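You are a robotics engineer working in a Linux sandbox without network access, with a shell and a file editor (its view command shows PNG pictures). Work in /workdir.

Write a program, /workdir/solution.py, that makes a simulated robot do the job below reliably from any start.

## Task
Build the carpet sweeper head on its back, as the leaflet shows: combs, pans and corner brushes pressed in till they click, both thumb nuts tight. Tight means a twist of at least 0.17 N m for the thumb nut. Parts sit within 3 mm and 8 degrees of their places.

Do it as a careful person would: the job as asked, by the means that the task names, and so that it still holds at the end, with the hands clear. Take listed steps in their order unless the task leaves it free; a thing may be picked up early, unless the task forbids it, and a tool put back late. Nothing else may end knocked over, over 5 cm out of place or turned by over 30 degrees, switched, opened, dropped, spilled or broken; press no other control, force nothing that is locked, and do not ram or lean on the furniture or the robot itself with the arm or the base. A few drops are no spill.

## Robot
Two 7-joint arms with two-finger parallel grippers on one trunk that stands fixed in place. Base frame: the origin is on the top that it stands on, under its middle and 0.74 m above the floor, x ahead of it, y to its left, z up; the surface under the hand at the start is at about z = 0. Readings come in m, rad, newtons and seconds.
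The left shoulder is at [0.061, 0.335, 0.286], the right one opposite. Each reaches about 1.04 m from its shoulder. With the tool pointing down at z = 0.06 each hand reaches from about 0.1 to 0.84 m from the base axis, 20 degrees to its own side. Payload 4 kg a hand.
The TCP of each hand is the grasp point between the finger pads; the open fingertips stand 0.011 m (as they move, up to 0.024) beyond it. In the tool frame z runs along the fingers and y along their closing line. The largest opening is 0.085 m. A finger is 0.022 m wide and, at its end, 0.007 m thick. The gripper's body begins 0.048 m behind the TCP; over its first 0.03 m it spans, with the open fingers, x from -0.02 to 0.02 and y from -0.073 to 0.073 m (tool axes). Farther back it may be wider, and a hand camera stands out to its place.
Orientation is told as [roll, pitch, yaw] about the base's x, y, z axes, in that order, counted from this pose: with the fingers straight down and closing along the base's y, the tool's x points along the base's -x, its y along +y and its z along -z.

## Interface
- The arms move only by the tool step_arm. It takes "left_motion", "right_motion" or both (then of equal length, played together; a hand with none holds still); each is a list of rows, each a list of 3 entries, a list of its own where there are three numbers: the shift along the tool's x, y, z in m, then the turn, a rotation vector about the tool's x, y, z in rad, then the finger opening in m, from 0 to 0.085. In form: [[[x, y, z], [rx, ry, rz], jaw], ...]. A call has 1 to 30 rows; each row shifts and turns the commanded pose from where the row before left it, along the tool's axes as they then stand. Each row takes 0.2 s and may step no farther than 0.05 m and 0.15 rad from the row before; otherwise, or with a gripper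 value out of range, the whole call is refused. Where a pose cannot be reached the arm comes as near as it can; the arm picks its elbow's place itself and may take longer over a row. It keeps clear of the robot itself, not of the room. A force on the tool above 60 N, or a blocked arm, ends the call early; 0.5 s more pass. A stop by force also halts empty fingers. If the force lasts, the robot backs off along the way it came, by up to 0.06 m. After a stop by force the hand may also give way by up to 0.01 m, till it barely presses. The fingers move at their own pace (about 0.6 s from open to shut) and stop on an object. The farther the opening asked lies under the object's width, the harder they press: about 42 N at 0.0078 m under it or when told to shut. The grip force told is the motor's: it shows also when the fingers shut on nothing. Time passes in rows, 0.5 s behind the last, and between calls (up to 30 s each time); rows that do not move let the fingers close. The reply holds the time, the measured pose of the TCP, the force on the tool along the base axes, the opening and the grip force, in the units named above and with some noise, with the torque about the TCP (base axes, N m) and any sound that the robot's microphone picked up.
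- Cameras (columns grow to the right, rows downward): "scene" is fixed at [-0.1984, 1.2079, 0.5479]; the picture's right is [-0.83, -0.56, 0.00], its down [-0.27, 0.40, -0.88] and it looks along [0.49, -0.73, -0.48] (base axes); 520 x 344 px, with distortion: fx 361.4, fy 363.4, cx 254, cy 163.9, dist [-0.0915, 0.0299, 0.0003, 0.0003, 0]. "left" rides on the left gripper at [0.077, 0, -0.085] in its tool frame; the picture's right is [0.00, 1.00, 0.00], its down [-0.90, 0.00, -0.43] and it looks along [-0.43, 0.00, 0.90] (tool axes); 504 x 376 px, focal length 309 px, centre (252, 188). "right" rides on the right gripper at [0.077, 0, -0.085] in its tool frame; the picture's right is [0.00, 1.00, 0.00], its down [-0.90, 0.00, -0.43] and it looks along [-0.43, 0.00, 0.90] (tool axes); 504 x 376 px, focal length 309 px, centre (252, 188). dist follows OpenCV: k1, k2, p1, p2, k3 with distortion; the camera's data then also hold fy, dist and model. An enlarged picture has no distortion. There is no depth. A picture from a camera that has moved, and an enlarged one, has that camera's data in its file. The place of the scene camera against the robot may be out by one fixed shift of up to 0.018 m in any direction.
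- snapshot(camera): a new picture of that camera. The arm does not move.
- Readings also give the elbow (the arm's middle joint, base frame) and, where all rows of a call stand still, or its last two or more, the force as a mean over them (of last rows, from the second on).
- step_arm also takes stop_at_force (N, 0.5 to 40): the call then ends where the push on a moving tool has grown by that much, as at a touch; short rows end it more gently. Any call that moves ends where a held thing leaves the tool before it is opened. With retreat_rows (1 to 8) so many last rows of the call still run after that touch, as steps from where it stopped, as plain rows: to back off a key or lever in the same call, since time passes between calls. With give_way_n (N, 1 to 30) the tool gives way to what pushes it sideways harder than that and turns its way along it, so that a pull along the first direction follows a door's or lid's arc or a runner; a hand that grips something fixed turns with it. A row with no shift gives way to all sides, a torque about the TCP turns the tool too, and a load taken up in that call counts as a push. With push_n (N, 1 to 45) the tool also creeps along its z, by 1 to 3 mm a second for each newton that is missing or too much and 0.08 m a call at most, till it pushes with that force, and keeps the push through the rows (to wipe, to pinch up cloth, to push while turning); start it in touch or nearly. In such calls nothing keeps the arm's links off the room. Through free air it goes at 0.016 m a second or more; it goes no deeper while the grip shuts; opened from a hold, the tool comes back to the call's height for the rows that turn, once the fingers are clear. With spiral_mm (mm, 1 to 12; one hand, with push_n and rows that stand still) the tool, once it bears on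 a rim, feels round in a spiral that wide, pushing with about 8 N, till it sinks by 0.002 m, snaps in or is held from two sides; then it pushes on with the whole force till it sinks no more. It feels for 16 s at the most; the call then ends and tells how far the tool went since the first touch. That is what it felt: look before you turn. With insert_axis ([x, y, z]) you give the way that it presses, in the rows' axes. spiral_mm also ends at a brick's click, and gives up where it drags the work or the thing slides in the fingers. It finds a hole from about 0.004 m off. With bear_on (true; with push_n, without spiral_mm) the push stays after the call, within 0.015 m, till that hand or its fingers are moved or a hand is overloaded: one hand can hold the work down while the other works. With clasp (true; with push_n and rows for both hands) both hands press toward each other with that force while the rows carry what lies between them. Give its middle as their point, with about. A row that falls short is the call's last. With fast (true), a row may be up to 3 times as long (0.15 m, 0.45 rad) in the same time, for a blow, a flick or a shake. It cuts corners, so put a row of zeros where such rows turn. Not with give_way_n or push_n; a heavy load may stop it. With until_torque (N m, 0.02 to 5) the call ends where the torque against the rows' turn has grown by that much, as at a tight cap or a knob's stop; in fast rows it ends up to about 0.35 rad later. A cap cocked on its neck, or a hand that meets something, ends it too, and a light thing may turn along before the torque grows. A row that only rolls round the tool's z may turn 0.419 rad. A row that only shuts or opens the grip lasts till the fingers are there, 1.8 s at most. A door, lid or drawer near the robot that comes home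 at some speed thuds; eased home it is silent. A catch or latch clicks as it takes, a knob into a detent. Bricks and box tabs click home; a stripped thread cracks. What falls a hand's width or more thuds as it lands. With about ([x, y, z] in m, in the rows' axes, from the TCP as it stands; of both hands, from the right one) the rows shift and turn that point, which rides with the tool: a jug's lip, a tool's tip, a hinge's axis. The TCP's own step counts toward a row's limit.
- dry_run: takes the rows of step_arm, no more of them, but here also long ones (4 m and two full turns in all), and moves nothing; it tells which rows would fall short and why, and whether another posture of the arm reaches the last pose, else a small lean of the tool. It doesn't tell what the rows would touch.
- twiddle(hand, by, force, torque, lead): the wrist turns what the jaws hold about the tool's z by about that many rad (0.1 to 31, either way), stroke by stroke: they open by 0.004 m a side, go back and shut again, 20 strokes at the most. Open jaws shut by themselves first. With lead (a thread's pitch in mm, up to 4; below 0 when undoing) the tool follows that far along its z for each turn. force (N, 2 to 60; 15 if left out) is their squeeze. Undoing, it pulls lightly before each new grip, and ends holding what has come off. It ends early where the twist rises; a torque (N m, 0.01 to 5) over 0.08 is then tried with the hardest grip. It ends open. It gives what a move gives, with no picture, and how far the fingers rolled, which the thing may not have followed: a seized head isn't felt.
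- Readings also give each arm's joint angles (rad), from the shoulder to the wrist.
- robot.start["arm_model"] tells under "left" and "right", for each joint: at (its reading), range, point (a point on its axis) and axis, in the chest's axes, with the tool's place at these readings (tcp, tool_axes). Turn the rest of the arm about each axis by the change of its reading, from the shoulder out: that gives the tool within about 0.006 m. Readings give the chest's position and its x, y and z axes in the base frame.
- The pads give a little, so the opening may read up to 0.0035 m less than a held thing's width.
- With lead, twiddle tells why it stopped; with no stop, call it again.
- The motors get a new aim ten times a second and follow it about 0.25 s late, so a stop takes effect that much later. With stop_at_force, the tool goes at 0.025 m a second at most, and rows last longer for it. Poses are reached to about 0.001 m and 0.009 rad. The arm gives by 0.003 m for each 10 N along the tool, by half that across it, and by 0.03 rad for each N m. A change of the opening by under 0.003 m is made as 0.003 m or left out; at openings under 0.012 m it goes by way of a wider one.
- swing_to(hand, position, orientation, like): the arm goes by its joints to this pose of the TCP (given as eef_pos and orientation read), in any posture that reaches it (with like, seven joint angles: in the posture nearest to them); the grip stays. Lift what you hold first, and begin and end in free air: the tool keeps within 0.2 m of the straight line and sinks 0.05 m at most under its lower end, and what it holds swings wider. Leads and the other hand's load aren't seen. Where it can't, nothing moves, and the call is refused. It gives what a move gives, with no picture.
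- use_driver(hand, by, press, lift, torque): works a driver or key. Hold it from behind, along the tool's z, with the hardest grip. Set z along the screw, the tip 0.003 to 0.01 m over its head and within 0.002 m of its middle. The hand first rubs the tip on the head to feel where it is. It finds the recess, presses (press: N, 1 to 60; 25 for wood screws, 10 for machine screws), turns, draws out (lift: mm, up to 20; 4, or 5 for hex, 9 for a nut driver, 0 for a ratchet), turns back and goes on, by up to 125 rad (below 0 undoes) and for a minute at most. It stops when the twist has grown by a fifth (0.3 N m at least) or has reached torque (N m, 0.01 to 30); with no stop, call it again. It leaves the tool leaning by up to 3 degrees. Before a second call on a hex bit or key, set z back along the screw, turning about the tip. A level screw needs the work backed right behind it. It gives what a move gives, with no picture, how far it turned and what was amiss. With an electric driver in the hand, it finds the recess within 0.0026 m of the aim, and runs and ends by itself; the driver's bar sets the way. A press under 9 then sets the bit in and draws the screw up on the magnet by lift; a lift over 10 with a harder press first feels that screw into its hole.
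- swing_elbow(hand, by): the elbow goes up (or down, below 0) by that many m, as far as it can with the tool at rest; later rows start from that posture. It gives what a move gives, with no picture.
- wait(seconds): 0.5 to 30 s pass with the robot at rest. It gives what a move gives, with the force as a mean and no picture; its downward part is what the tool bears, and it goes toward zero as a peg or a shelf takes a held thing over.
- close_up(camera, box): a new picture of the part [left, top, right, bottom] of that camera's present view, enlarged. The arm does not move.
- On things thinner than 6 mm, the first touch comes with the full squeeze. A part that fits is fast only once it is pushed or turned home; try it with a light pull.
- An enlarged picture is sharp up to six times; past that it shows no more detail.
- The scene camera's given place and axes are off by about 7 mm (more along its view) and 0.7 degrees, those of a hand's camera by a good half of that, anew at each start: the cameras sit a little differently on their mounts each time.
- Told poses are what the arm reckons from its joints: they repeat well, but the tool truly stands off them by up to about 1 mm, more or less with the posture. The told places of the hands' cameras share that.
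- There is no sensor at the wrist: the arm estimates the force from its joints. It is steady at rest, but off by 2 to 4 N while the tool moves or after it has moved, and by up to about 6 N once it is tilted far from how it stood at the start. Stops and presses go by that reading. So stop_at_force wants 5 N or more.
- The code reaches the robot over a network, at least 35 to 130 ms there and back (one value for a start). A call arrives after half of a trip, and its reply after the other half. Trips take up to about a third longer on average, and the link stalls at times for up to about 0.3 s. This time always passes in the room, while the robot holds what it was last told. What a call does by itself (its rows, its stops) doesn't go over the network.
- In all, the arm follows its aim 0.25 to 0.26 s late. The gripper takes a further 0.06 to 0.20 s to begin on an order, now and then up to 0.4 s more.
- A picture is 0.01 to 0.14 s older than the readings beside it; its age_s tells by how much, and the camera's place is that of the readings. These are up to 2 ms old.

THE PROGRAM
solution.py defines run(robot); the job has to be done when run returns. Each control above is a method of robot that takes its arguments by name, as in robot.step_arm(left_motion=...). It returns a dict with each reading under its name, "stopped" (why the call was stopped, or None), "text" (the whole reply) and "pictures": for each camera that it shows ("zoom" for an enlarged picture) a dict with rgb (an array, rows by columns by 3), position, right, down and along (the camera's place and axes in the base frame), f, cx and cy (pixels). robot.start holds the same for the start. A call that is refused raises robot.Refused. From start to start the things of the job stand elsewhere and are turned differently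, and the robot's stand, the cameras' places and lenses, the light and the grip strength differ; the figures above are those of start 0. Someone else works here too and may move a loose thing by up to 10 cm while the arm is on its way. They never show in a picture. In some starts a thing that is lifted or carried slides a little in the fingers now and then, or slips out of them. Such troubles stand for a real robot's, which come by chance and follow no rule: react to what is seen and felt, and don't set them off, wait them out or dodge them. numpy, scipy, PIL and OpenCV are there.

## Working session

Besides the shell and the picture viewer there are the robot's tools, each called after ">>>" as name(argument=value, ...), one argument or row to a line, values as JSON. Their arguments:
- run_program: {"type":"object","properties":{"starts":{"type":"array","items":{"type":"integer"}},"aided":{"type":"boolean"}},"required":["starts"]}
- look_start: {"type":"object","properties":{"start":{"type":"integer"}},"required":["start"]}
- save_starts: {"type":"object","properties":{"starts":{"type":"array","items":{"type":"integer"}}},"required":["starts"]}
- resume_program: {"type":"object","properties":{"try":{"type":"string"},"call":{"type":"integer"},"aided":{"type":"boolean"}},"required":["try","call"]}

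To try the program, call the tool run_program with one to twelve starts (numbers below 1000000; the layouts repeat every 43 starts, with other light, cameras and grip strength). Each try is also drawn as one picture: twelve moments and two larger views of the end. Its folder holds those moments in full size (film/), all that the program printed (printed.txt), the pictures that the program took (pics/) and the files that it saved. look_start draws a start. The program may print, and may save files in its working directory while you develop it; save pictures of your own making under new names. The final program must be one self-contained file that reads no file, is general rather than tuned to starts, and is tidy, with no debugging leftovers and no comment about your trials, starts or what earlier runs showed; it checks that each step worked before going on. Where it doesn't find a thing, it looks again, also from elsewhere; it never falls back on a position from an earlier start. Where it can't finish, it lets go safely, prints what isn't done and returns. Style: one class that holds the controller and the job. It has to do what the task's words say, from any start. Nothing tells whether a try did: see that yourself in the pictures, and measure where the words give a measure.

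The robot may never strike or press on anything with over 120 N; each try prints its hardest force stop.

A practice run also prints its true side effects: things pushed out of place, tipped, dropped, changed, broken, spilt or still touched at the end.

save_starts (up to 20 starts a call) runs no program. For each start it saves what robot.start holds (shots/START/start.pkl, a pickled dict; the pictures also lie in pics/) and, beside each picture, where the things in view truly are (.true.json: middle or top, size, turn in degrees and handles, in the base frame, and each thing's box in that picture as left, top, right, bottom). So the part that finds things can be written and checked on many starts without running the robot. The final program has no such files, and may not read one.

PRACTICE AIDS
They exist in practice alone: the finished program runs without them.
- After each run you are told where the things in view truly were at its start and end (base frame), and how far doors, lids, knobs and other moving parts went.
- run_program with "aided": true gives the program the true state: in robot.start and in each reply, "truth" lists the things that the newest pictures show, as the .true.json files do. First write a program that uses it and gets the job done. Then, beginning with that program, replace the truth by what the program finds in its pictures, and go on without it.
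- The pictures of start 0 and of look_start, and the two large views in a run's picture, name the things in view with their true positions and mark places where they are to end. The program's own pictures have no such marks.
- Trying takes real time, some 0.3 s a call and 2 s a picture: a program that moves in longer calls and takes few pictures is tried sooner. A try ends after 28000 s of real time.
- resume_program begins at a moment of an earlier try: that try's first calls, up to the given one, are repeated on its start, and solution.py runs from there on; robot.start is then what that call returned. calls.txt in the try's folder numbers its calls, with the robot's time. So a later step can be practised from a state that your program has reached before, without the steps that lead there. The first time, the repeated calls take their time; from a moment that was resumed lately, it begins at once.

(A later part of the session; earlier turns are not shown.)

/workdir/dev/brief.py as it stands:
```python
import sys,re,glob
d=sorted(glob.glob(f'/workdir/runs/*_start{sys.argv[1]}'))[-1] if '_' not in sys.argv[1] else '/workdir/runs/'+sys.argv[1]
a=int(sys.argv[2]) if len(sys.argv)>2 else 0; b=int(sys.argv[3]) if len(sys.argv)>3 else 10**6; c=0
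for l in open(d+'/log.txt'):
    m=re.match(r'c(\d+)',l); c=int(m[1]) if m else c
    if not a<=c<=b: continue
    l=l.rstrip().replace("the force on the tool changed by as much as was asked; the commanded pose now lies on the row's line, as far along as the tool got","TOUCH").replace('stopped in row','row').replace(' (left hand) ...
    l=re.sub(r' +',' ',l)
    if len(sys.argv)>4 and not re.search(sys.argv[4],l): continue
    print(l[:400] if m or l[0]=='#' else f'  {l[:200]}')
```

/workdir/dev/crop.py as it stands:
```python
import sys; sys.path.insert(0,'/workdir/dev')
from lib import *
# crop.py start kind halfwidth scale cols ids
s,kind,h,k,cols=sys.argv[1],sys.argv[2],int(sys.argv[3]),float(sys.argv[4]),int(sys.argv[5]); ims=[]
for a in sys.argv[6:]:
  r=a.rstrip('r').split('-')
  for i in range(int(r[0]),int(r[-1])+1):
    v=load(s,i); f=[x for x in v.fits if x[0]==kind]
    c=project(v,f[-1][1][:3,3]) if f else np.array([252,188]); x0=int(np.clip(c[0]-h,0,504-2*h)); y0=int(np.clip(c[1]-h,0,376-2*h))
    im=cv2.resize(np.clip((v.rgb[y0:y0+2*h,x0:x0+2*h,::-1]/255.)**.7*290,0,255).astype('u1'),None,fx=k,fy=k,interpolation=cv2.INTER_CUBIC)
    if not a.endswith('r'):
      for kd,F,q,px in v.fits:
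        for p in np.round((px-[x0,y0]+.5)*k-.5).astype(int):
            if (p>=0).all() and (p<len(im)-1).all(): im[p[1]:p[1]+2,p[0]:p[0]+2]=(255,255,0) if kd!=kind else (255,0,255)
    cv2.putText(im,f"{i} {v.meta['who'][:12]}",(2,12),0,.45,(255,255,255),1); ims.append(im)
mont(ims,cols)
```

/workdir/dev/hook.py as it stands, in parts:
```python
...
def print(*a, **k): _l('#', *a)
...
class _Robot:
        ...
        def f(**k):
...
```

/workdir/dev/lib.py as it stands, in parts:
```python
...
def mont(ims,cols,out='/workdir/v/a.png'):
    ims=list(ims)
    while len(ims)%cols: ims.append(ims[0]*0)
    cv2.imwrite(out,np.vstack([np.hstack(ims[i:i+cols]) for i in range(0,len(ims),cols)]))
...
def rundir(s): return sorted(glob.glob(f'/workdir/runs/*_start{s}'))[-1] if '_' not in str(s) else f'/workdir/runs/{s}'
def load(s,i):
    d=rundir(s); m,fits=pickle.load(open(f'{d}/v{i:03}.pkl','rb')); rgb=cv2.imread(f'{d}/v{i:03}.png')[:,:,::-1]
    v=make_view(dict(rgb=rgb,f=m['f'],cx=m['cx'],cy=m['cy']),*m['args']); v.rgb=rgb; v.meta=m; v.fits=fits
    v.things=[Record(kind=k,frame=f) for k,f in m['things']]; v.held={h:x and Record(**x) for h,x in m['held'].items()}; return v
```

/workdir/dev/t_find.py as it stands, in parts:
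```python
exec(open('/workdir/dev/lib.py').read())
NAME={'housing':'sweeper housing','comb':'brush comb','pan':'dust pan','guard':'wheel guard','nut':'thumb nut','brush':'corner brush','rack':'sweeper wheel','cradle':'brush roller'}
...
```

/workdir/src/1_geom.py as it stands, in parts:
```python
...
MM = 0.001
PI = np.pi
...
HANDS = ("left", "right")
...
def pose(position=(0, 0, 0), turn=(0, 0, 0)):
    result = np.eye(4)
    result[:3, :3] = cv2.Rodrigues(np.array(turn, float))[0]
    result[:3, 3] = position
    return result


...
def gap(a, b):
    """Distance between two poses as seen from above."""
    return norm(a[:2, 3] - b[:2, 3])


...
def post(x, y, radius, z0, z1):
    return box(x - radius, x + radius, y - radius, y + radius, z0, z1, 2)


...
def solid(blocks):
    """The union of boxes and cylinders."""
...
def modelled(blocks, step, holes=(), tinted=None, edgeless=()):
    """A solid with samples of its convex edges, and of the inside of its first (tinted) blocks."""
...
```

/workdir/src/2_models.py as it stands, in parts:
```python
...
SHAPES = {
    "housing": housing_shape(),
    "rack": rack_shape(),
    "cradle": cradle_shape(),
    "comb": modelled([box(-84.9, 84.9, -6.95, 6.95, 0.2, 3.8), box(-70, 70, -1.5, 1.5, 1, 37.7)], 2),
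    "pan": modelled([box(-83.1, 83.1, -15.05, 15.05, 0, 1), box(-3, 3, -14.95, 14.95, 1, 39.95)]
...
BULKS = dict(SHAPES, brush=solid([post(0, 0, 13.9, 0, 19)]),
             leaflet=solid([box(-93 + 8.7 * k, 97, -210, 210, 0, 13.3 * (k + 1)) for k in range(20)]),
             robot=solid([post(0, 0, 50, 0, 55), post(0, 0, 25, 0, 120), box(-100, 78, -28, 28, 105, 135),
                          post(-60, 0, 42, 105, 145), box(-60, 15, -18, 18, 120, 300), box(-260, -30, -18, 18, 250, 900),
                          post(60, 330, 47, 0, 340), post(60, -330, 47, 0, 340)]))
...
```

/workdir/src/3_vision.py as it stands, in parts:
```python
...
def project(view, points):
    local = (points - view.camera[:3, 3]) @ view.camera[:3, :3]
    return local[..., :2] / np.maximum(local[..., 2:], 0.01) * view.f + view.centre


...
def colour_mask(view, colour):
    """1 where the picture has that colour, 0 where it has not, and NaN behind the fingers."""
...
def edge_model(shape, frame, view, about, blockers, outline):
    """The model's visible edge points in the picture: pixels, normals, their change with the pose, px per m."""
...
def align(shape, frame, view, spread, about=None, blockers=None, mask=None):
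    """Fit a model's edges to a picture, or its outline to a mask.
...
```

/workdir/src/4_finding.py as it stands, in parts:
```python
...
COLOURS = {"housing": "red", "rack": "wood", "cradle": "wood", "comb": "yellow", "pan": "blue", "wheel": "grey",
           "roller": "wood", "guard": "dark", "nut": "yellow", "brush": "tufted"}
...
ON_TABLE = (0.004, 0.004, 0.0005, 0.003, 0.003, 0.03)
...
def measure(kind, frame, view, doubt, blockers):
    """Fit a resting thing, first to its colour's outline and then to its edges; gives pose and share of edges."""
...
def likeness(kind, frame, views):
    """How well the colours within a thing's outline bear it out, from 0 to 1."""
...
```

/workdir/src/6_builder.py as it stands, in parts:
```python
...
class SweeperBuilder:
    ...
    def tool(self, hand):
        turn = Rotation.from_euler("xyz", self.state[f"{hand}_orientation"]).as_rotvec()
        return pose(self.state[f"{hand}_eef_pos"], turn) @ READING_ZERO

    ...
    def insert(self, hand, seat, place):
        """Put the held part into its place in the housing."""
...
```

View /workdir/start0/pics/000_scene.png

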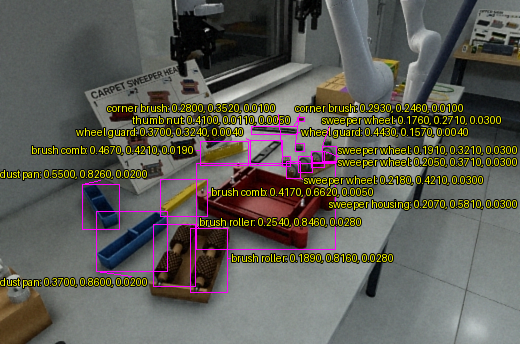

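```bash
cd /workdir && python3 dev/brief.py 011_start16 | grep -n -E "view|fit brush|#" | tail -75 | cut -c1-150; ls runs/011_start16 | head -20
```

```text
530:c403 view 58 insert/look
535:c405 view 59 insert/look
541:# contact [ 0. -0. 7.]
544:# twiddle [-0.1 0.2 4.1]
546:# twiddle [0.7 0.3 1.5]
548:# twiddle [-0.1 -0.3 0.6]
552:c415 view 60 insert/look
560:c422 view 61 pick_up/look
568:c429 view 62 insert/look
577:c435 view 63 insert/look
583:# contact [-0.1 -0.3 7.1]
586:# twiddle [2.8 2.8 3.9]
588:# twiddle [3.3 4.8 0.5]
590:# twiddle [2.5 5.2 1.6]
594:c445 view 64 insert/look
602:c452 view 65 pick_up/look
603:   fit brush mask q0.82 [-4.8 3.7 -0.2] [-0. -0. 0.]
604:   fit brush q0.77 [ 0.1 -0.9 0. ] [ 0. -0. -0.]
610:c459 view 66 insert/look
611:   fit brush q0.59 [-2.5 -0.1 2. ] [-0. 6.5 0. ]
621:c467 view 67 insert/look
622:   fit brush q0.67 [-0.9 0.2 -1.6] [-0.1 5.4 0. ]
631:# contact [ 0.2 -0.2 10. ]
633:# press 10 [-0.6 0.5 6.3]
635:# press 16 [-0.4 0.5 3.1]
637:# press 22 [-0.4 0.6 3. ]
639:# press 28 [-0.4 0.6 2.9]
641:# press 34 [-0.2 1. -1.3]
646:c483 view 68 insert/look
649:   fit brush q0.85 [-1.4 0.5 6.8] [-0.7 -0.2 -0. ]
654:c490 view 69 pick_up/look
655:   fit brush mask q0.66 [-1.4 -1.5 0.4] [ 0. -0. 0.]
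656:   fit brush q0.76 [ 1.9 0.2 -0.1] [0. 0. 0.]
664:c499 view 70 insert/look
665:   fit brush q0.75 [-0.2 -0.1 -2.8] [0. 2.1 0. ]
672:c504 view 71 insert/look
673:   fit brush q0.68 [-0.1 0.1 0.1] [-0. 0.3 -0. ]
682:# contact [0.1 0. 3. ]
684:# press 10 [ 0.5 -0.4 2.7]
686:# press 16 [ 0.4 -0.3 2.5]
688:# press 22 [ 0. -0.1 1.4]
693:c518 view 72 insert/look
696:   fit brush q0.72 [2.1 1.4 4.5] [-0.5 -0.5 0. ]
699:c523 view 73 pick_up/look
700:   fit brush mask q0.56 [-1.9 -1.2 0.2] [-0. -0. 0.]
701:   fit brush q0.90 [-0.1 0.6 0.1] [ 0. -0. -0.]
708:c531 view 74 insert/look
709:   fit brush q0.64 [ 0.1 -0. -0.6] [-0. 3.2 0. ]
714:c534 view 75 insert/look
715:   fit brush q0.65 [ 0.1 -0. -0.3] [ 0. 0.2 -0. ]
726:# contact [-0.3 1.2 3.4]
728:# press 10 [-0.1 1.1 3.2]
730:# press 16 [-0.3 1.4 2.7]
732:# press 22 [-0.3 1.5 2.4]
734:# press 28 [0. 1.2 1.5]
739:c551 view 76 insert/look
742:   fit brush q0.81 [-3. 1.6 4.3] [-1.1 -3.4 0. ]
747:c558 view 77 pick_up/look
748:   fit brush mask q0.59 [1.7 6.9 0.4] [0. 0. 0.]
749:   fit brush q0.95 [-0.4 -0.3 -0. ] [ 0. -0. -0.]
761:c571 view 78 insert/look
762:   fit brush q0.53 [ 2.2 0.1 -5.6] [ 0. -0.2 -0. ]
768:c575 view 79 insert/look
769:   fit brush q0.55 [ 1.6 0.6 -2.4] [-0.2 0.2 0.1]
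777:# contact [ 0.2 -0.8 13. ]
779:# press 10 [ 0.1 -0.7 12.9]
781:# press 16 [ 0.1 -0.7 12.9]
783:# press 22 [ 0. -0.7 12.8]
785:# press 28 [ 0.1 -0.9 12.2]
787:# press 34 [ 0. -0.4 11. ]
789:# press 40 [ 0.3 -0.6 5.7]
791:# press 46 [ 0.3 -0.6 1.2]
793:# press 50 [-0.4 -1.4 1.3]
798:c593 view 80 insert/look
801:   fit brush q0.60 [-1. 0.1 6.5] [ 0.1 -0.8 -0. ]
calls.txt
film
film.png
log.txt
pics
printed.txt
solution.py
v001.pkl
v001.png
v002.pkl
v002.png
v003.pkl
v003.png
v004.pkl
v004.png
v005.pkl
v005.png
v006.pkl
v006.png
v007.pkl
```

```bash
cd /workdir && python3 dev/crop.py 011_start16 brush 70 2.6 4 65r 66r 67r 68r 77r 78r 79r 80r 65 66 78 79
```

```text
(no output)
```

View /workdir/v/a.png

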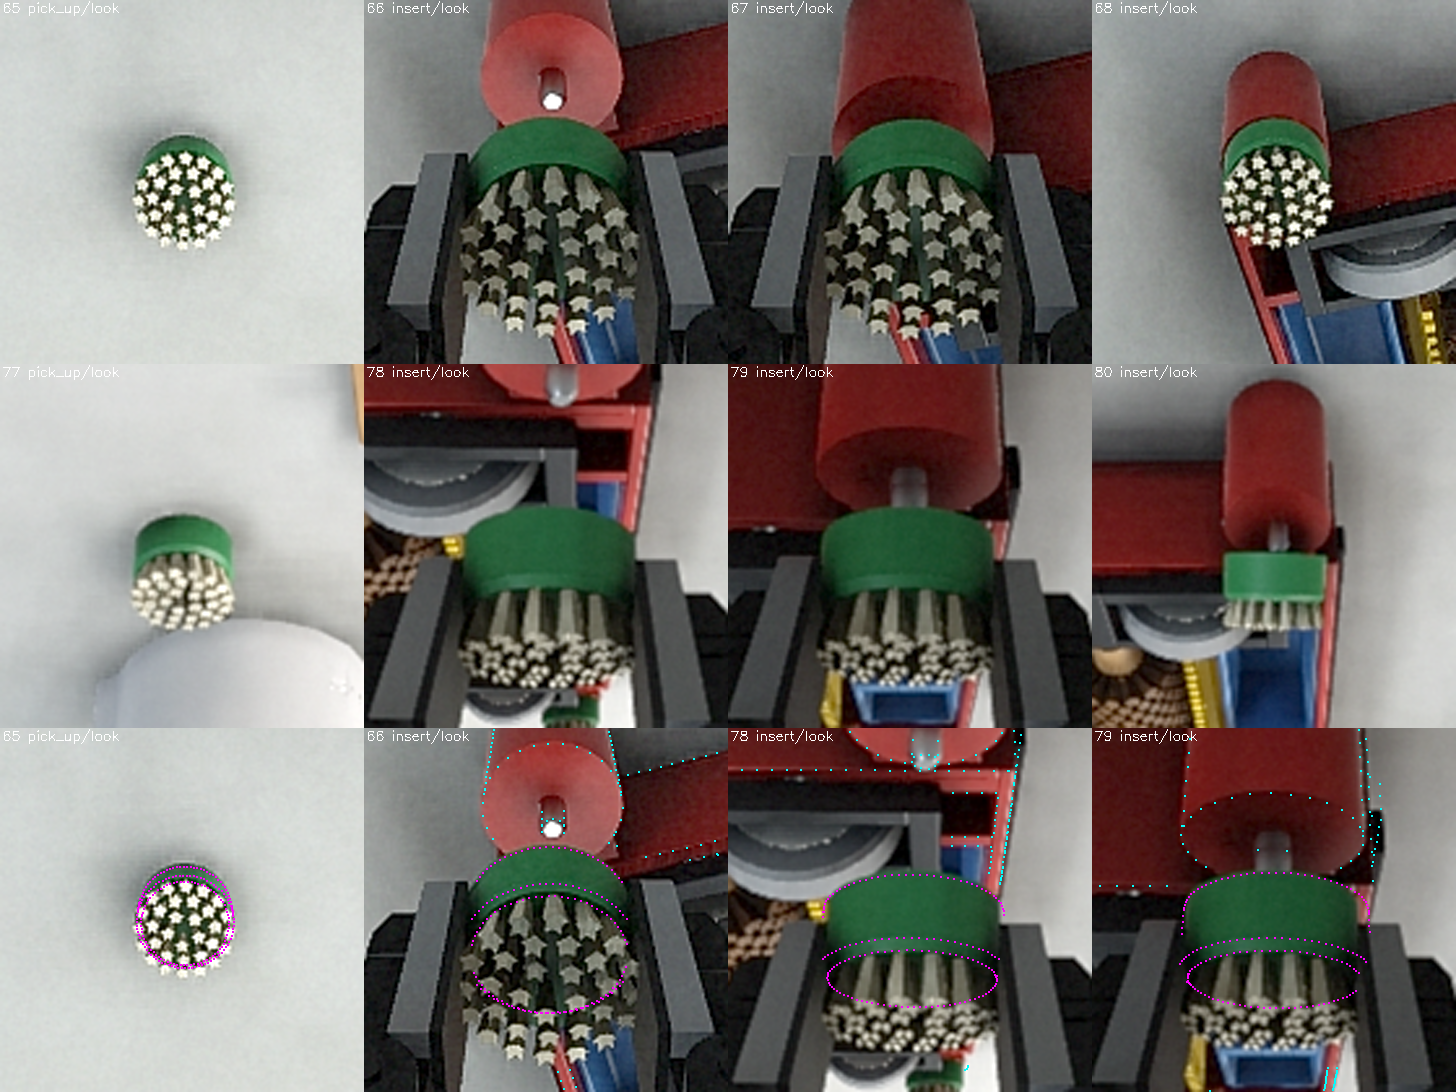

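```bash
cd /workdir && ls runs; grep '^#' runs/012*/log.txt | cut -c1-110 | head -90
```

```text
002_start1
004_start0
005_start1
006_start1
007_start14
007_start24
007_start26
007_start3
007_start37
007_start7
008_start1
008_start16
009_start16
010_start1
010_start16
010_start20
010_start35
011_start1
011_start16
011_start2
011_start20
011_start4
011_start5
012_start1
013_start1
014_start4
# tool_part [-1.53 -0.06 28.65]
# === off (0, 0)
# above d [0.23 0.43 9.79] F [-0.02  0.   -0.01] T [-0.25  0.11  0.  ] j7 0.874 o 0.0231
# touch d [0.13 0.1  4.1 ] F [-0.17 -1.31  2.08] T [-0.09  0.16  0.12] j7 0.873 o 0.0231
# turned 0 d [0.16 0.48 4.09] F [ 0.29 -2.73  5.29] T [-0.15  0.22  0.1 ] j7 0.869 o 0.0231
#    pull d [0.03 0.33 4.09] F [ 0.73 -0.73  0.58] T [-0.12  0.24  0.11] j7 0.871 o 0.0231
# turned 0.5 d [ 0.81 -0.29  4.  ] F [-0.68 -2.58  5.67] T [-0.08 -0.01  0.07] j7 0.398 o 0.0231
#    pull d [-0.06 -0.33  3.8 ] F [-1.95 -2.48  1.58] T [0.02 0.06 0.08] j7 0.401 o 0.0231
# turned 1.5 d [ 0.7  -0.12  4.18] F [-0.98 -0.71  5.75] T [-0.23 -0.11  0.1 ] j7 -0.494 o 0.0231
#    pull d [-1.13  0.02  3.79] F [-1.57 -2.29  1.64] T [ 0.06 -0.02  0.05] j7 -0.497 o 0.0231
# turned 3 d [2.   0.75 4.19] F [ 0.73 -1.9   6.53] T [-0.11  0.25  0.01] j7 -1.831 o 0.0231
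#    pull d [0.7  0.25 4.09] F [-0.01 -1.99  1.25] T [ 0.1   0.22 -0.01] j7 -1.833 o 0.0231
# turned 5.2 d [-31.53 -23.11  -4.32] F [-2.4  -2.55  0.85] T [ 0.24 -0.16  0.04] j7 -3.067 o 0.0231
#    pull d [-31.49 -22.85  -2.22] F [-0.74 -0.43  0.74] T [-0.12  0.02  0.05] j7 -3.063 o 0.0231
# [{'name': 'sweeper housing', 'centre': [0.252, 0.149, 0.03], 'size': [0.3, 0.202, 0.06], 'yaw': 91.0, 'tilt'
# back d [ 0.54 -0.63 -3.9 ] F [-2.27 -3.6   1.76] T [ 0.08 -0.09  0.05] j7 2.18 o 0.0231
# lift d [ 0.56 -0.07  2.  ] F [-0.86 -1.38 -0.4 ] T [ 0.01 -0.07  0.09] j7 2.183 o 0.0231
# === off (0.0015, 0)
# above d [ 1.41 -0.14  9.95] F [ 0.01  0.02 -0.02] T [-0.04 -0.17 -0.01] j7 1.925 o 0.0231
# touch d [ 1.91 -0.21  2.74] F [ 2.96 -1.06 -0.13] T [ 0.04  0.31 -0.04] j7 1.936 o 0.0231
# turned 0 d [ 1.96 -0.24  2.65] F [ 3.64 -3.37  4.46] T [-0.02  0.28 -0.03] j7 1.934 o 0.0231
#    pull d [0.93 0.41 2.84] F [-0.42  0.56 -0.5 ] T [-0.05 -0.17 -0.08] j7 1.934 o 0.0231
# turned 1.5 d [1.8  0.66 2.94] F [ 0.93 -0.2   3.07] T [-0.15  0.09  0.13] j7 0.464 o 0.0231
#    pull d [1.8  0.66 2.94] F [ 1.67  1.04 -2.38] T [-0.11  0.08  0.12] j7 0.464 o 0.0231
# turned 3 d [1.26 0.26 2.94] F [-1.13 -0.23  5.54] T [-0.25 -0.12  0.07] j7 -1.007 o 0.0231
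#    pull d [ 1.36 -0.04  2.94] F [0.65 1.15 1.73] T [-0.23 -0.12  0.04] j7 -1.007 o 0.0231
# turned 5.2 d [ 1.28 -0.82  2.85] F [ 1.73 -0.89  5.76] T [-0.04  0.09  0.04] j7 -3.063 o 0.0231
#    pull d [ 1.14 -0.95  2.85] F [ 1.83  0.11 -0.16] T [-0.05  0.04  0.05] j7 -3.061 o 0.0231
# [{'name': 'sweeper housing', 'centre': [0.267, 0.148, 0.03], 'size': [0.3, 0.202, 0.06], 'yaw': 86.0, 'tilt'
# back d [1.93 0.17 3.65] F [ 1.48 -1.34 -2.26] T [0.31 0.05 0.06] j7 2.241 o 0.0231
# lift d [ 1.63 -0.43  8.95] F [ 1.84  0.02 -2.62] T [0.1  0.04 0.02] j7 2.238 o 0.0231
# === off (0, 0.0025)
# above d [ 0.21  2.35 10.42] F [ 0.   -0.03 -0.02] T [0.1  0.12 0.08] j7 1.941 o 0.0231
# touch d [-0.36  2.67  3.02] F [-0.7   3.21  2.37] T [-0.39  0.04 -0.02] j7 1.937 o 0.0231
# turned 0 d [-0.08  2.41  3.01] F [-0.53  2.95  6.08] T [-0.23  0.15 -0.01] j7 1.944 o 0.0231
#    pull d [-0.18  2.14  3.61] F [-0.09  2.52  2.24] T [-0.24  0.1  -0.01] j7 1.941 o 0.0231
# turned 1.5 d [1.49 2.63 2.8 ] F [-0.66  0.22  5.53] T [-0.01 -0.07  0.03] j7 0.466 o 0.0231
#    pull d [0.59 2.3  2.9 ] F [-0.66  0.88  0.81] T [-0.02 -0.09  0.06] j7 0.473 o 0.0231
# turned 5.2 d [0.07 2.39 0.32] F [-0.18 -2.81  5.64] T [0.11 0.14 0.16] j7 -3.063 o 0.0231
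#    pull d [0.07 2.39 0.32] F [-0.07 -0.66 -1.87] T [0.23 0.13 0.16] j7 -3.061 o 0.0231
# [{'name': 'sweeper housing', 'centre': [0.266, 0.149, 0.03], 'size': [0.3, 0.202, 0.06], 'yaw': 86.0, 'tilt'
# back d [-0.21  3.38  0.61] F [-0.26  2.33 -0.43] T [-0.26  0.04  0.05] j7 2.224 o 0.0231
# lift d [-0.11  3.28  7.31] F [-0.84  1.09 -1.65] T [-0.05 -0.04  0.02] j7 2.22 o 0.0231
# === off (-0.004, 0)
# above d [-3.85 -0.    9.72] F [0.   0.01 0.01] T [-0.21  0.17  0.  ] j7 1.932 o 0.0231
# touch d [-3.59  0.23  2.62] F [-0.56 -1.85  2.05] T [0.01 0.16 0.06] j7 1.929 o 0.0231
# turned 0 d [-3.81  0.15  2.62] F [ 0.25 -1.83  5.02] T [0.   0.11 0.05] j7 1.929 o 0.0231
#    pull d [-4.39  0.03  3.52] F [ 0.84 -1.37  1.23] T [-0.03  0.35  0.02] j7 1.927 o 0.0231
# turned 5.2 d [-4.76 -0.06  2.92] F [-2.47 -0.99  6.95] T [-0.29 -0.02  0.08] j7 -3.063 o 0.0231
#    pull d [-3.83  0.19  2.92] F [-0.12 -0.72 -0.16] T [-0.06  0.18  0.09] j7 -3.06 o 0.0231
# [{'name': 'sweeper housing', 'centre': [0.266, 0.152, 0.03], 'size': [0.3, 0.202, 0.06], 'yaw': 86.0, 'tilt'
# back d [-3.98 -0.68  2.72] F [-0.1  -1.65  0.57] T [0.12 0.21 0.06] j7 2.232 o 0.0231
# lift d [-4.28 -0.88  8.22] F [-1.63 -1.81 -0.6 ] T [ 0.14  0.03 -0.01] j7 2.231 o 0.0231
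```

```bash
cd /workdir && for s in 1 2 4 5 16 20; do echo "start $s: contact" $(grep '^#    contact' runs/011_start$s/log.txt | sed -E 's/.* ([-0-9.]+) *\]/\1/' | tr '\n' ' '); echo "   open" $(grep 'grasp/set_jaw' runs/011_start$s/log.txt | grep -oE ' o[-0-9.]+' | tr -d '\n'); done; python3 dev/brief.py 011_start2 | grep -E "left the|nothing" | cut -c1-330 | head -5; python3 dev/brief.py 35 | grep -E "left the|nothing|thud" | cut -c1-330 | head -5
```

```text
start 1: contact 3.8 3.2 0.7 0.2 -0.1 0.7 0.2 4. 0. 0.5 0.2 0.7 7.2 7.3 0.8 2. 2.3 12.1
   open o3.3 o4.8 o3.3 o6.0 o6.0 o12.0 o12.0 o12.0 o12.0 o16.8 o16.8 o28.8 o28.8 o23.1 o24.3 o27.9 o27.9 o27.9 o27.6
start 2: contact 7.4 4.4 1.2 1. 0.7 0.3 1. 0.3 0.4 0.4 6.8 15.7
   open o3.2 o3.2 o6.0 o6.0 o12.0 o12.0 o12.0 o12.0 o16.8 o16.8 o16.8 o0.0 o28.8 o24.8
start 4: contact 3.7 2.1 1.2 0.7 0.5 0.9 0.7 0.9 0.2 -0.1 -0.3 0.9 8.7 7.2 7. 13. 11.5 10.7
   open o3.2 o3.2 o6.1 o6.1 o12.0 o12.0 o12.0 o12.0 o16.7 o16.7 o28.9 o29.3 o24.3 o23.2 o27.6 o27.9 o27.6 o27.9
start 5: contact 1.6 3.5 2.1 0.8 0.5 1. -0. 0.3 0.3 -0.2 15.5 0.3 6.3 6.8 -1.6 2.9 12.7 14.4
   open o3.1 o3.1 o5.9 o5.9 o12.1 o12.1 o12.1 o12.1 o16.8 o16.8 o29.3 o28.9 o23.0 o23.0 o27.7 o26.9 o26.9 o27.3
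start 16: contact 3.1 4. 2. 3.1 0.8 1. 1. 0.4 0.6 0.4 -0.1 0.7 7. 7.1 10. 3. 3.4 13.
   open o3.2 o3.2 o6.0 o6.0 o12.0 o12.0 o12.0 o12.0 o16.8 o16.8 o28.8 o28.8 o24.8 o24.8 o26.9 o27.6 o27.1 o27.6
start 20: contact 2.6 4.3 2. 1.2 1.6 1.5 1.3 1.1 0.9 0.5 -0.1 0.6 6.7 7.3 -0.1 1.3 15.2
   open o3.2 o3.2 o6.1 o6.1 o12.0 o12.0 o12.0 o12.0 o16.7 o16.7 o28.9 o28.9 o23.2 o23.2 o24.9 o27.9 o27.6 o27.6
c47 t102 r insert/travel n9 [405.3 154.3 120.6] F [1.4, 1.5, 0.4] o0.0 g34 row 5: the held thing left the toolTraceback (most recent call last):
  File "/workdir/dev/brief.py", line 10, in <module>
    print(l[:400] if m or l[0]=='#' else f'  {l[:200]}')
                          ~^^^
IndexError: string index out of range
Traceback (most recent call last):
  File "/workdir/dev/brief.py", line 10, in <module>
    print(l[:400] if m or l[0]=='#' else f'  {l[:200]}')
                          ~^^^
IndexError: string index out of range
```

```bash
cd /workdir && sed -i "s/if m or l\[0\]=='#'/if m or l[:1]=='#'/" dev/brief.py; grep '^#' runs/013*/log.txt | sed -E 's/ +/ /g' | cut -c1-90 | head -70; python3 dev/brief.py 35 | grep -E "left the|nothing|thud" | cut -c1-330 | head -5
```

```text
# tool_part [-0.07 -0.06 26.18]
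# === off (0, 0)
# above d [ 0.1 -0.3 12.8] F [0. 0. 0.] Tz 0.05 j7 2.501
# touch d [0.5 0.2 4.5] F [-2. -0.9 2.2] Tz 0.09 j7 2.492
# turned 0 d [0.6 0.3 4.5] F [-2. -0.5 1.9] Tz 0.09 j7 2.492
# pull d [0.4 0.3 6.9] F [-0.1 -0. -1.4] Tz 0.05 j7 2.492
# down d [0.4 0.4 4.6] F [ 1. -1.7 2. ] Tz 0.04 j7 2.492
# turned 0.3 d [0.7 0.2 4.6] F [-1.7 -1.1 2.1] Tz -0.04 j7 2.213
# pull d [0.2 0. 4.6] F [ 0.1 1.3 -1.1] Tz -0.02 j7 2.211
# down d [ 0.2 -0. 4.6] F [-1.1 -0.5 1.3] Tz -0.04 j7 2.213
# turned 0.8 d [ 0.3 -0.4 4.5] F [0.4 0.1 3.9] Tz 0.06 j7 1.735
# pull d [ 0.3 -0.4 4.5] F [ 0.6 1.8 -2. ] Tz 0.05 j7 1.735
# down d [ 0.3 -0.3 4.5] F [-0.1 -0.9 4. ] Tz 0.07 j7 1.735
# turned 1.6 d [ 0.3 -0.7 4.4] F [-1.8 -3.7 3. ] Tz 0.08 j7 0.991
# pull d [-0.1 -0.7 4.5] F [ 0.4 -0.2 -1.8] Tz 0.08 j7 0.991
# down d [-0.2 -0.7 4.4] F [-0.5 -1.7 0.8] Tz 0.08 j7 0.991
# turned 3 d [-0.8 -1. 4.4] F [ 0.6 -1. 4.3] Tz 0.16 j7 -0.283
# pull d [-0.8 -1. 4.4] F [ 0.8 0.9 -1.5] Tz 0.16 j7 -0.283
# down d [-0.8 -0.9 4.4] F [0.1 0.4 3.1] Tz 0.18 j7 -0.29
# turned 4.6 d [-1. -0.1 4. ] F [-0.7 1.2 3.7] Tz 0.02 j7 -1.686
# pull d [-1. -0.4 4. ] F [-0.4 1.2 0.8] Tz 0.0 j7 -1.686
# down d [-1. -0.4 4. ] F [-1. 0.3 5.1] Tz 0.0 j7 -1.686
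# back d [-0.2 -0.4 4.4] F [0.6 2. 4.4] Tz 0.06 j7 2.808
# lift d [-0.5 -0.9 8.3] F [ 1. -0.1 -1.6] Tz 0.06 j7 2.812
# [([0.266, 0.158, 0.03], 91.0, 0), ([0.265, 0.258, 0.067], -74.0, 1), ([0.462, -0.276, 0.
# === off (0.003, 0)
# above d [ 3.1 -0.2 12. ] F [0. 0. 0.] Tz -0.07 j7 1.119
# touch d [3.1 0.2 5.9] F [-1.6 -0.5 2.1] Tz 0.01 j7 1.119
# spiral d [ 2.4 -3.4 3.1] F [0.8 3.9 8.6] Tz 0.02 j7 1.108
# turned 0 d [ 2.4 -3.4 3.1] F [0.8 3.9 8.5] Tz 0.03 j7 1.108
# pull d [ 1.7 -5.3 3. ] F [-1.3 1.9 -2.1] Tz 0.02 j7 1.107
# down d [ 1.8 -5.3 3. ] F [-1.4 -0.5 1.6] Tz 0.02 j7 1.105
# turned 0.8 d [ 1.5 -5.6 2.9] F [-2.7 1.2 4.5] Tz 0.04 j7 0.401
# pull d [ 1.5 -5.6 2.9] F [-1.1 4. -1.4] Tz 0.01 j7 0.401
# down d [ 1.5 -5.6 2.9] F [-1.5 1.6 3.3] Tz 0.03 j7 0.401
# turned 1.6 d [ 1.2 -5.4 2.8] F [-1.4 -2.2 7. ] Tz -0.01 j7 -0.312
# pull d [ 1.2 -5.4 2.8] F [-0.5 0.8 0.1] Tz 0.0 j7 -0.312
# down d [ 1.2 -5.4 2.8] F [-0.9 -1.3 4.7] Tz 0.0 j7 -0.312
# turned 3 d [ 0.9 -4.9 2.6] F [-4.6 2.2 6.3] Tz 0.02 j7 -1.534
# pull d [ 0.4 -5.3 2.5] F [-2.2 2.8 -0.6] Tz 0.03 j7 -1.534
# down d [ 0.4 -5.3 2.5] F [-1.8 1.2 4.2] Tz 0.03 j7 -1.534
# back d [-0.4 -5.5 2.8] F [ 1.3 -1.3 5.3] Tz 0.02 j7 1.408
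# lift d [ 0.3 -5.6 8.5] F [ 0.2 -1.2 -0. ] Tz 0.03 j7 1.41
# [([0.266, 0.154, 0.03], 91.0, 0), ([0.265, 0.253, 0.069], -160.0, 0), ([0.462, -0.276, 0
# === off (0, -0.0012)
# above d [-0.1 -1.1 12.2] F [0. 0. 0.] Tz 0.03 j7 2.073
# touch d [ 0.5 -1.3 5.8] F [-0. 0.3 1.1] Tz 0.08 j7 2.063
# turned 0 d [ 0.5 -1.3 5.8] F [-0.1 0.3 1.1] Tz 0.09 j7 2.063
# pull d [ 0.2 -1.4 7. ] F [-0.2 0.2 0.4] Tz 0.08 j7 2.063
# down d [ 0.6 -1.2 5.9] F [-0.3 -0.7 1.7] Tz 0.06 j7 2.063
# turned 0.8 d [ 0.6 -1.2 3.2] F [-1.8 -0.4 5.4] Tz 0.05 j7 1.326
# pull d [-0.4 -2. 3.2] F [-0.2 1.6 -2.2] Tz 0.07 j7 1.325
# down d [ 0.2 -1.7 3.4] F [-0.5 -2.2 3.7] Tz 0.03 j7 1.326
# turned 1.6 d [-0. -1.9 3.3] F [-0.3 -2.4 5.7] Tz 0.03 j7 0.604
# pull d [-0. -1.9 3.3] F [ 0.2 -0.3 0.6] Tz 0.02 j7 0.606
# down d [-0. -1.9 3.3] F [-0.4 -2.3 5.5] Tz 0.02 j7 0.606
# turned 3 d [-0.5 -1.8 3.1] F [0.4 1.6 5.8] Tz -0.01 j7 -0.635
# pull d [-0.4 -2.4 3. ] F [0.3 2.6 0.2] Tz -0.03 j7 -0.635
# down d [-0.4 -2.4 2.9] F [-0.1 0.4 4.5] Tz -0.01 j7 -0.634
# turned 4.2 d [-0.3 -1.7 2.9] F [-0.3 -0.2 5.2] Tz 0.02 j7 -1.663
# pull d [-0.4 -2.5 3. ] F [-0.1 0.4 -0.9] Tz 0.01 j7 -1.663
# down d [-0.4 -2.5 3. ] F [-0.7 -2.3 3.5] Tz 0.0 j7 -1.662
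# back d [ 0. -1.7 3.4] F [ 0.1 -2. 5. ] Tz -0.03 j7 2.363
# lift d [-0.4 -2.6 8.8] F [ 1.1 -1.7 1.2] Tz 0.04 j7 2.363
# [([0.266, 0.151, 0.03], 91.0, 0), ([0.264, 0.25, 0.069], -102.0, 1), ([0.462, -0.276, 0.
# === off (-0.002, 0.002)
# above d [-2. 2.2 11.6] F [0. 0. 0.] Tz 0.04 j7 0.267
# touch d [-1.9 2.8 5.9] F [ 1.3 -0.1 1.2] Tz 0.05 j7 0.265
# spiral d [ 3.5 -6. 3.2] F [1.4 5.1 5.2] Tz 0.0 j7 0.288
# turned 0 d [ 3.5 -6. 3.2] F [1.6 5.1 5.2] Tz 0.0 j7 0.288
c47 t102 r insert/travel n9 [405.3 154.3 120.6] F [1.4, 1.5, 0.4] o0.0 g34 row 5: the held thing left the tool
```

```bash
cd /workdir && cp -r src /tmp/src_011 && cat > /tmp/e.py <<'EOF'
import sys; sys.path.insert(0,'/workdir/dev'); from ed import sub
sub(1,'''    shape.step = step * MM
''','''    shape.step, shape.edged = step * MM, len(blocks)
''','''    for middle, half, axis, radial in zip(shape.middle, shape.half, shape.axis, shape.radial):
        towards''','''    for middle, half, axis, radial in zip(shape.middle[:shape.edged], shape.half, shape.axis, shape.radial):
        towards''')
sub(2,'''    "brush": modelled([post(0, 0, 13.9, 0.3, 9.8), post(0, 0, 12.5, 1, 11)], 1),''','''    "brush": modelled([post(0, 0, 13.9, 0.3, 9.8)], 1, edgeless=[post(0, 0, 12.5, 1, 19)]),''',
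'brush=solid([post(0, 0, 13.9, 0, 19)]),','brush=modelled([post(0, 0, 13.9, 0, 19)], 1),')
sub(4,'''    shape = SHAPES[kind]
    spread = np.multiply(ON_TABLE, (doubt, doubt, 1, 1, 1, doubt))
    frame, outline = align(shape, frame, view, spread, blockers=blockers, mask=colour_mask(view, COLOURS[kind]))
    frame, edges = align(shape, frame,''','''    spread = np.multiply(ON_TABLE, (doubt, doubt, 1, 1, 1, doubt))
    frame, outline = align(BULKS[kind], frame, view, spread, blockers=blockers, mask=colour_mask(view, COLOURS[kind]))
    frame, edges = align(SHAPES[kind], frame,''')
EOF
python3 /tmp/e.py; cat > dev/t_brush.py <<'EOF'
exec(open('/workdir/dev/lib.py').read())
ims=[]
def crop(v,F,h=60,k=2.5,shape=None):
    c=project(v,F[:3,3]); x0=int(np.clip(c[0]-h,0,504-2*h)); y0=int(np.clip(c[1]-h,0,376-2*h))
    im=cv2.resize(np.clip((v.rgb[y0:y0+2*h,x0:x0+2*h,::-1]/255.)**.7*290,0,255).astype('u1'),None,fx=k,fy=k,interpolation=cv2.INTER_CUBIC)
    for p in np.round((edge_model(shape,F,v,F,[v.hand],False)[0]-[x0,y0]+.5)*k-.5).astype(int):
        if (p>=0).all() and (p<len(im)-1).all(): im[p[1]:p[1]+2,p[0]:p[0]+2]=(255,0,255)
    return im
for s in (1,4,5,16,20):
    d=rundir(f'011_start{s}'); n=len(glob.glob(d+'/v*.pkl'))
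    for i in range(60,n+1):
        m,fits=pickle.load(open(f'{d}/v{i:03}.pkl','rb'))
        if not any(f[0]=='brush' for f in fits): continue
        v=load(f'011_start{s}',i); h=[h for h in HANDS if v.held[h]]
        if m['who'].startswith('pick'):
            b=min([t for t in v.things if t.kind=='brush'],key=lambda t:gap(t.frame,[f for f in fits if f[0]=='brush'][0][1]))
            F,q=measure('brush',b.frame,v,1,[v.hand]); old=[f for f in fits if f[0]=='brush'][0][1]
            print(s,i,'pick',(F-old)[:3,3]*1e3,round(q,2),'like',round(likeness('brush',F,[v]),2)); corr=(old,F); first=True
        elif h and first:
            first=False; tp=v.held[h[0]].tool_part; F0=v.tool@tp
            A=pose(F0[:3,3])@pose(turn=(0,0,np.arctan2(v.tool[1,1],v.tool[0,1])-PI/2))
            F,q=align(SHAPES['brush'],F0,v,(.002,.0003,.0003,.004,.004,.004),about=A)
            print('     hand lean',round(float(np.arccos(-v.tool[2,2])),2),(inv(A)@F)[:3,3]*1e3,round(q,2),'table corr in same axes',end=' ')
            vv=load(f'011_start{s}',i-1); B=pose(turn=(0,0,np.arctan2(vv.tool[1,1],vv.tool[0,1])-PI/2)); print((corr[1]-corr[0])[:3,3]@B[:3,:3]*1e3)
        else: continue
        if s in (4,16): ims.append(crop(v,F,shape=SHAPES['brush']))
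mont(ims,4)
EOF
OMP_NUM_THREADS=1 python3 dev/t_brush.py
```

```text
1 66 pick [-2.72  0.08 -0.1 ] 0.7 like 0.18
     hand lean 0.0 [5.87 0.09 0.09] 0.74 table corr in same axes [ 2.72 -0.05 -0.1 ]
1 70 pick [-0.05 -0.03  0.01] 0.79 like 0.91
     hand lean 0.15 [0.3  0.01 0.07] 0.48 table corr in same axes [0.05 0.03 0.01]
1 74 pick [-4.32 -2.02 -0.25] 0.65 like 0.47
     hand lean 0.01 [-1.23 -0.05  0.02] 0.52 table corr in same axes [ 4.77 -0.18 -0.25]
1 78 pick [-0.15  0.   -0.32] 0.72 like 0.47
     hand lean 0.6 [-3.07 -0.14 -0.18] 0.57 table corr in same axes [ 0.05 -0.14 -0.32]
4 65 pick [-0.46 -4.52  0.34] 0.5 like 0.68
     hand lean 0.0 [-0.34  0.02 -0.  ] 0.63 table corr in same axes [ 4.28 -1.54  0.34]
4 69 pick [-0.9  -1.23  0.11] 0.66 like 0.5
     hand lean 0.0 [-1.36  0.06  0.07] 0.79 table corr in same axes [-1.52  0.07  0.11]
4 73 pick [-0.08  0.1  -0.14] 0.72 like 0.82
     hand lean 0.15 [-0.09 -0.03  0.05] 0.48 table corr in same axes [ 0.13  0.03 -0.14]
4 77 pick [ 0.2  -0.05  0.05] 0.76 like 0.78
     hand lean 0.15 [ 3.68 -0.42  0.08] 0.52 table corr in same axes [-0.2  -0.05  0.05]
5 65 pick [-1.56  4.86  0.04] 0.69 like 0.11
     hand lean 0.01 [-1.    0.08  0.07] 0.67 table corr in same axes [ 5.09 -0.35  0.04]
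5 69 pick [-3.71 -0.82  0.07] 0.81 like 0.43
     hand lean 0.0 [ 7.35 -0.18  0.08] 0.67 table corr in same axes [3.75 0.6  0.07]
5 73 pick [-0.02  0.23 -0.25] 0.71 like 0.56
     hand lean 0.15 [ 0.96 -0.1   0.06] 0.49 table corr in same axes [ 0.23  0.01 -0.25]
5 77 pick [-5.3   0.61  0.6 ] 0.54 like 0.63
     hand lean 0.0 [ 0.81 -0.09  0.06] 0.59 table corr in same axes [ 5.34 -0.08  0.6 ]
16 65 pick [ 0.41 -4.7  -0.11] 0.79 like 0.44
     hand lean 0.01 [-0.75 -0.02  0.02] 0.5 table corr in same axes [ 4.71 -0.3  -0.11]
16 69 pick [-0.09  2.12  0.1 ] 0.77 like 0.97
     hand lean 0.15 [1.04 0.05 0.06] 0.73 table corr in same axes [2.09 0.37 0.1 ]
16 73 pick [ 0.04 -0.11 -0.05] 0.75 like 0.43
     hand lean 0.31 [-0.75  0.03  0.03] 0.5 table corr in same axes [-0.12 -0.03 -0.05]
16 77 pick [-0.03  0.05 -0.11] 0.75 like 0.4
     hand lean 0.6 [ 0.52 -0.03  0.09] 0.47 table corr in same axes [-0.03 -0.05 -0.11]
20 66 pick [-4.76  1.59  0.08] 0.64 like 0.12
     hand lean 0.01 [-0.82 -0.04  0.04] 0.75 table corr in same axes [ 5.02 -0.24  0.08]
20 70 pick [-4.5   2.02  0.31] 0.67 like 0.74
     hand lean 0.0 [-0.68 -0.    0.09] 0.86 table corr in same axes [ 4.87 -0.77  0.31]
20 74 pick [-4.03 -0.51 -0.04] 0.67 like 0.74
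     hand lean 0.0 [-2.   -0.06  0.04] 0.53 table corr in same axes [ 4.05  0.29 -0.04]
```

View /workdir/v/a.png

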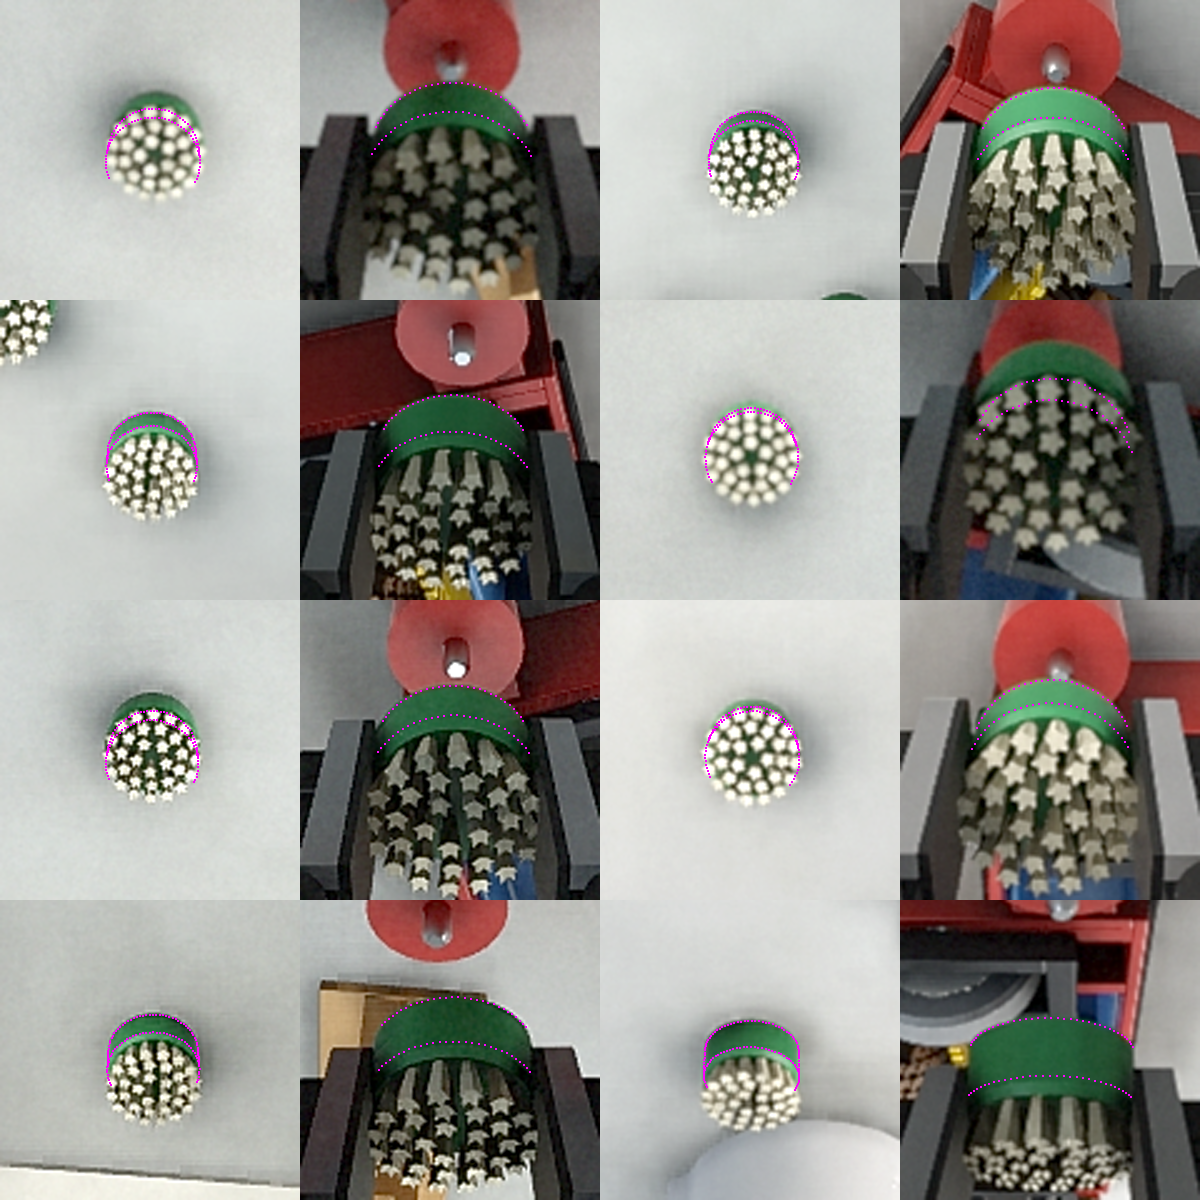

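```bash
cd /workdir && cat > /tmp/e.py <<'EOF'
import sys; sys.path.insert(0,'/workdir/dev'); from ed import sub
sub(3,'''            "green": green,
''','''            "green": np.clip(6 * (tint[..., 1] - tint[..., [0, 2]].max(2)) / (value + 0.1), 0, 1),
''','''        hue, strength, value = cv2.split(cv2.cvtColor((image / grey).astype(np.float32), cv2.COLOR_RGB2HSV))
''','''        tint = (image / grey).astype(np.float32)
        hue, strength, value = cv2.split(cv2.cvtColor(tint, cv2.COLOR_RGB2HSV))
''')
sub(4,'''    frame, edges = align(SHAPES[kind], frame, view, np.multiply(ON_TABLE, 0.5), blockers=blockers)
    return frame, (outline + edges) / 2
''','''    frame, edges = fit_edges(kind, frame, view, np.multiply(ON_TABLE, 0.5), blockers)
    return frame, (outline + edges) / 2


def fit_edges(kind, frame, view, spread, blockers, about=None):
    """Fit a thing to its edges; a brush, whose bristles mislead, to the outline of its green body."""
    return align(SHAPES[kind], frame, view, spread, about, blockers, colour_mask(view, "green") if kind == "brush" else None)
''')
EOF
python3 /tmp/e.py; python3 - <<'EOF'
s=open('/workdir/dev/t_brush.py').read()
s=s.replace("F,q=align(SHAPES['brush'],F0,v,(.002,.0003,.0003,.004,.004,.004),about=A)","F,q=fit_edges('brush',F0,v,(.002,.0003,.0003,.004,.004,.004),[v.hand],about=A)")
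s=s.replace("corr=(old,F)","G,q2=fit_edges('brush',b.frame,v,ON_TABLE,[v.hand]); print('        direct',(G-F)[:3,3]*1e3,round(q2,2)); corr=(old,G); F=G")
s=s.replace("[v.hand],False)","[v.hand],True)").replace("    return im\n","    return np.hstack([im,cv2.cvtColor(cv2.resize((np.nan_to_num(colour_mask(v,'green'),nan=.3)[y0:y0+2*h,x0:x0+2*h]*255).astype('u1'),im.shape[:2]),cv2.COLOR_GRAY2BGR)])\n").replace("k=2.5","k=1.6").replace("s in (4,16)","s in (1,4,16)")
open('/workdir/dev/t_brush.py','w').write(s)
EOF
OMP_NUM_THREADS=1 python3 dev/t_brush.py | paste - - - | sed -E 's/ +/ /g;s/table corr in same axes/tc/'
```

```text
1 66 pick [ 3.53 -0.73 -0.04] 0.72 like 0.54	 direct [0.09 0. 0.42] 0.8	 hand lean 0.0 [-3.54 -0.08 -0.06] 0.71 tc [-3.63 0.68 0.38]
1 70 pick [ 0.73 -0.21 0.02] 0.77 like 0.92	 direct [ 0.01 -0.01 0.07] 0.9	 hand lean 0.15 [0.31 0.18 0.01] 0.71 tc [-0.74 0.2 0.09]
1 74 pick [ 1.43 -0.23 -0.24] 0.62 like 0.79	 direct [-0.02 -0.01 -0.14] 0.67	 hand lean 0.01 [-1. -0.17 -0.01] 0.69 tc [-1.14 0.86 -0.38]
1 78 pick [ 0.24 0.69 -0.1 ] 0.66 like 0.49	 direct [-0.02 0.05 0.04] 0.82	 hand lean 0.6 [-3.26 0.04 -0.26] 0.79 tc [-0.77 -0.05 -0.06]
4 65 pick [-0.33 0.81 0.42] 0.47 like 1.0	 direct [ 0.04 -0.17 -0.7 ] 0.63	 hand lean 0.0 [0.04 0.1 0. ] 0.72 tc [-0.69 -0.13 -0.28]
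4 69 pick [-1.2 -1.14 0.19] 0.61 like 0.51	 direct [-0.05 -0.07 0.26] 0.77	 hand lean 0.0 [-1.28 -0.05 -0.02] 0.69 tc [-1.69 0.37 0.46]
4 73 pick [ 0.36 -0.18 -0.11] 0.66 like 0.8	 direct [-0.03 0.02 -0.05] 0.81	 hand lean 0.15 [-0.06 -0.11 -0.01] 0.71 tc [-0.28 -0.24 -0.16]
4 77 pick [ 2.66 -1.2 -0.02] 0.61 like 0.99	 direct [ 0.03 0.11 -0.16] 0.56	 hand lean 0.15 [-2.29 -0.02 -0.04] 0.71 tc [-2.89 -0.29 -0.18]
5 65 pick [ 0.8 -1.06 -0. ] 0.66 like 0.48	 direct [ 0.03 -0.03 0.13] 0.74	 hand lean 0.01 [-0.91 -0.02 -0.02] 0.67 tc [-1.32 -0.36 0.13]
5 69 pick [ 2.69 -0.93 0.08] 0.75 like 0.83	 direct [-0.02 -0.01 -0.07] 0.81	 hand lean 0.0 [-2. -0.02 -0.04] 0.8 tc [-2.61 1.1 0.01]
5 73 pick [ 0.23 -0.21 -0.13] 0.59 like 0.56	 direct [ 0.02 0.03 -0.06] 0.67	 hand lean 0.15 [ 1.07 -0.15 0.01] 0.77 tc [-0.18 -0.24 -0.19]
5 77 pick [0.99 0.04 0.64] 0.55 like 1.0	 direct [-0.23 -0. -0.83] 0.78	 hand lean 0.0 [ 1.09 -0.23 0. ] 0.69 tc [-0.75 -0.12 -0.2 ]
16 65 pick [ 0.12 1.03 -0.12] 0.67 like 0.79	 direct [0.01 0.12 0.51] 0.75	 hand lean 0.01 [-0.44 -0.1 0.01] 0.75 tc [-1.12 0.3 0.39]
16 69 pick [-0.26 -0.42 0.03] 0.63 like 1.0	 direct [ 0.08 0.05 -0.23] 0.59	 hand lean 0.15 [ 1.16 -0.17 0.01] 0.7 tc [-0.39 0.13 -0.21]
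16 73 pick [ 0.25 -0.88 0.05] 0.68 like 0.47	 direct [-0. -0.03 0.05] 0.8	 hand lean 0.31 [-0.79 0.07 -0.04] 0.81 tc [-0.94 -0.13 0.1 ]
16 77 pick [0.88 0.53 0.06] 0.68 like 0.41	 direct [0.04 0.02 0.06] 0.84	 hand lean 0.6 [ 0.42 -0.02 -0.03] 0.64 tc [-0.93 0.53 0.11]
20 66 pick [ 1.57 -0.2 0.03] 0.61 like 0.47	 direct [0.03 0. 0.11] 0.77	 hand lean 0.01 [-0.39 0.01 -0. ] 0.72 tc [-1.59 -0.24 0.14]
20 70 pick [1.31 0.05 0.27] 0.61 like 1.0	 direct [-0.13 0.04 -0.53] 0.79	 hand lean 0.0 [-0.6 -0.06 -0.01] 0.78 tc [-1.11 -0.4 -0.26]
20 74 pick [ 2.08 -0.74 0.04] 0.69 like 0.99	 direct [0.04 0.01 0.17] 0.76	 hand lean 0.0 [-1.81 -0.11 -0.02] 0.76 tc [-2.07 0.85 0.22]
```

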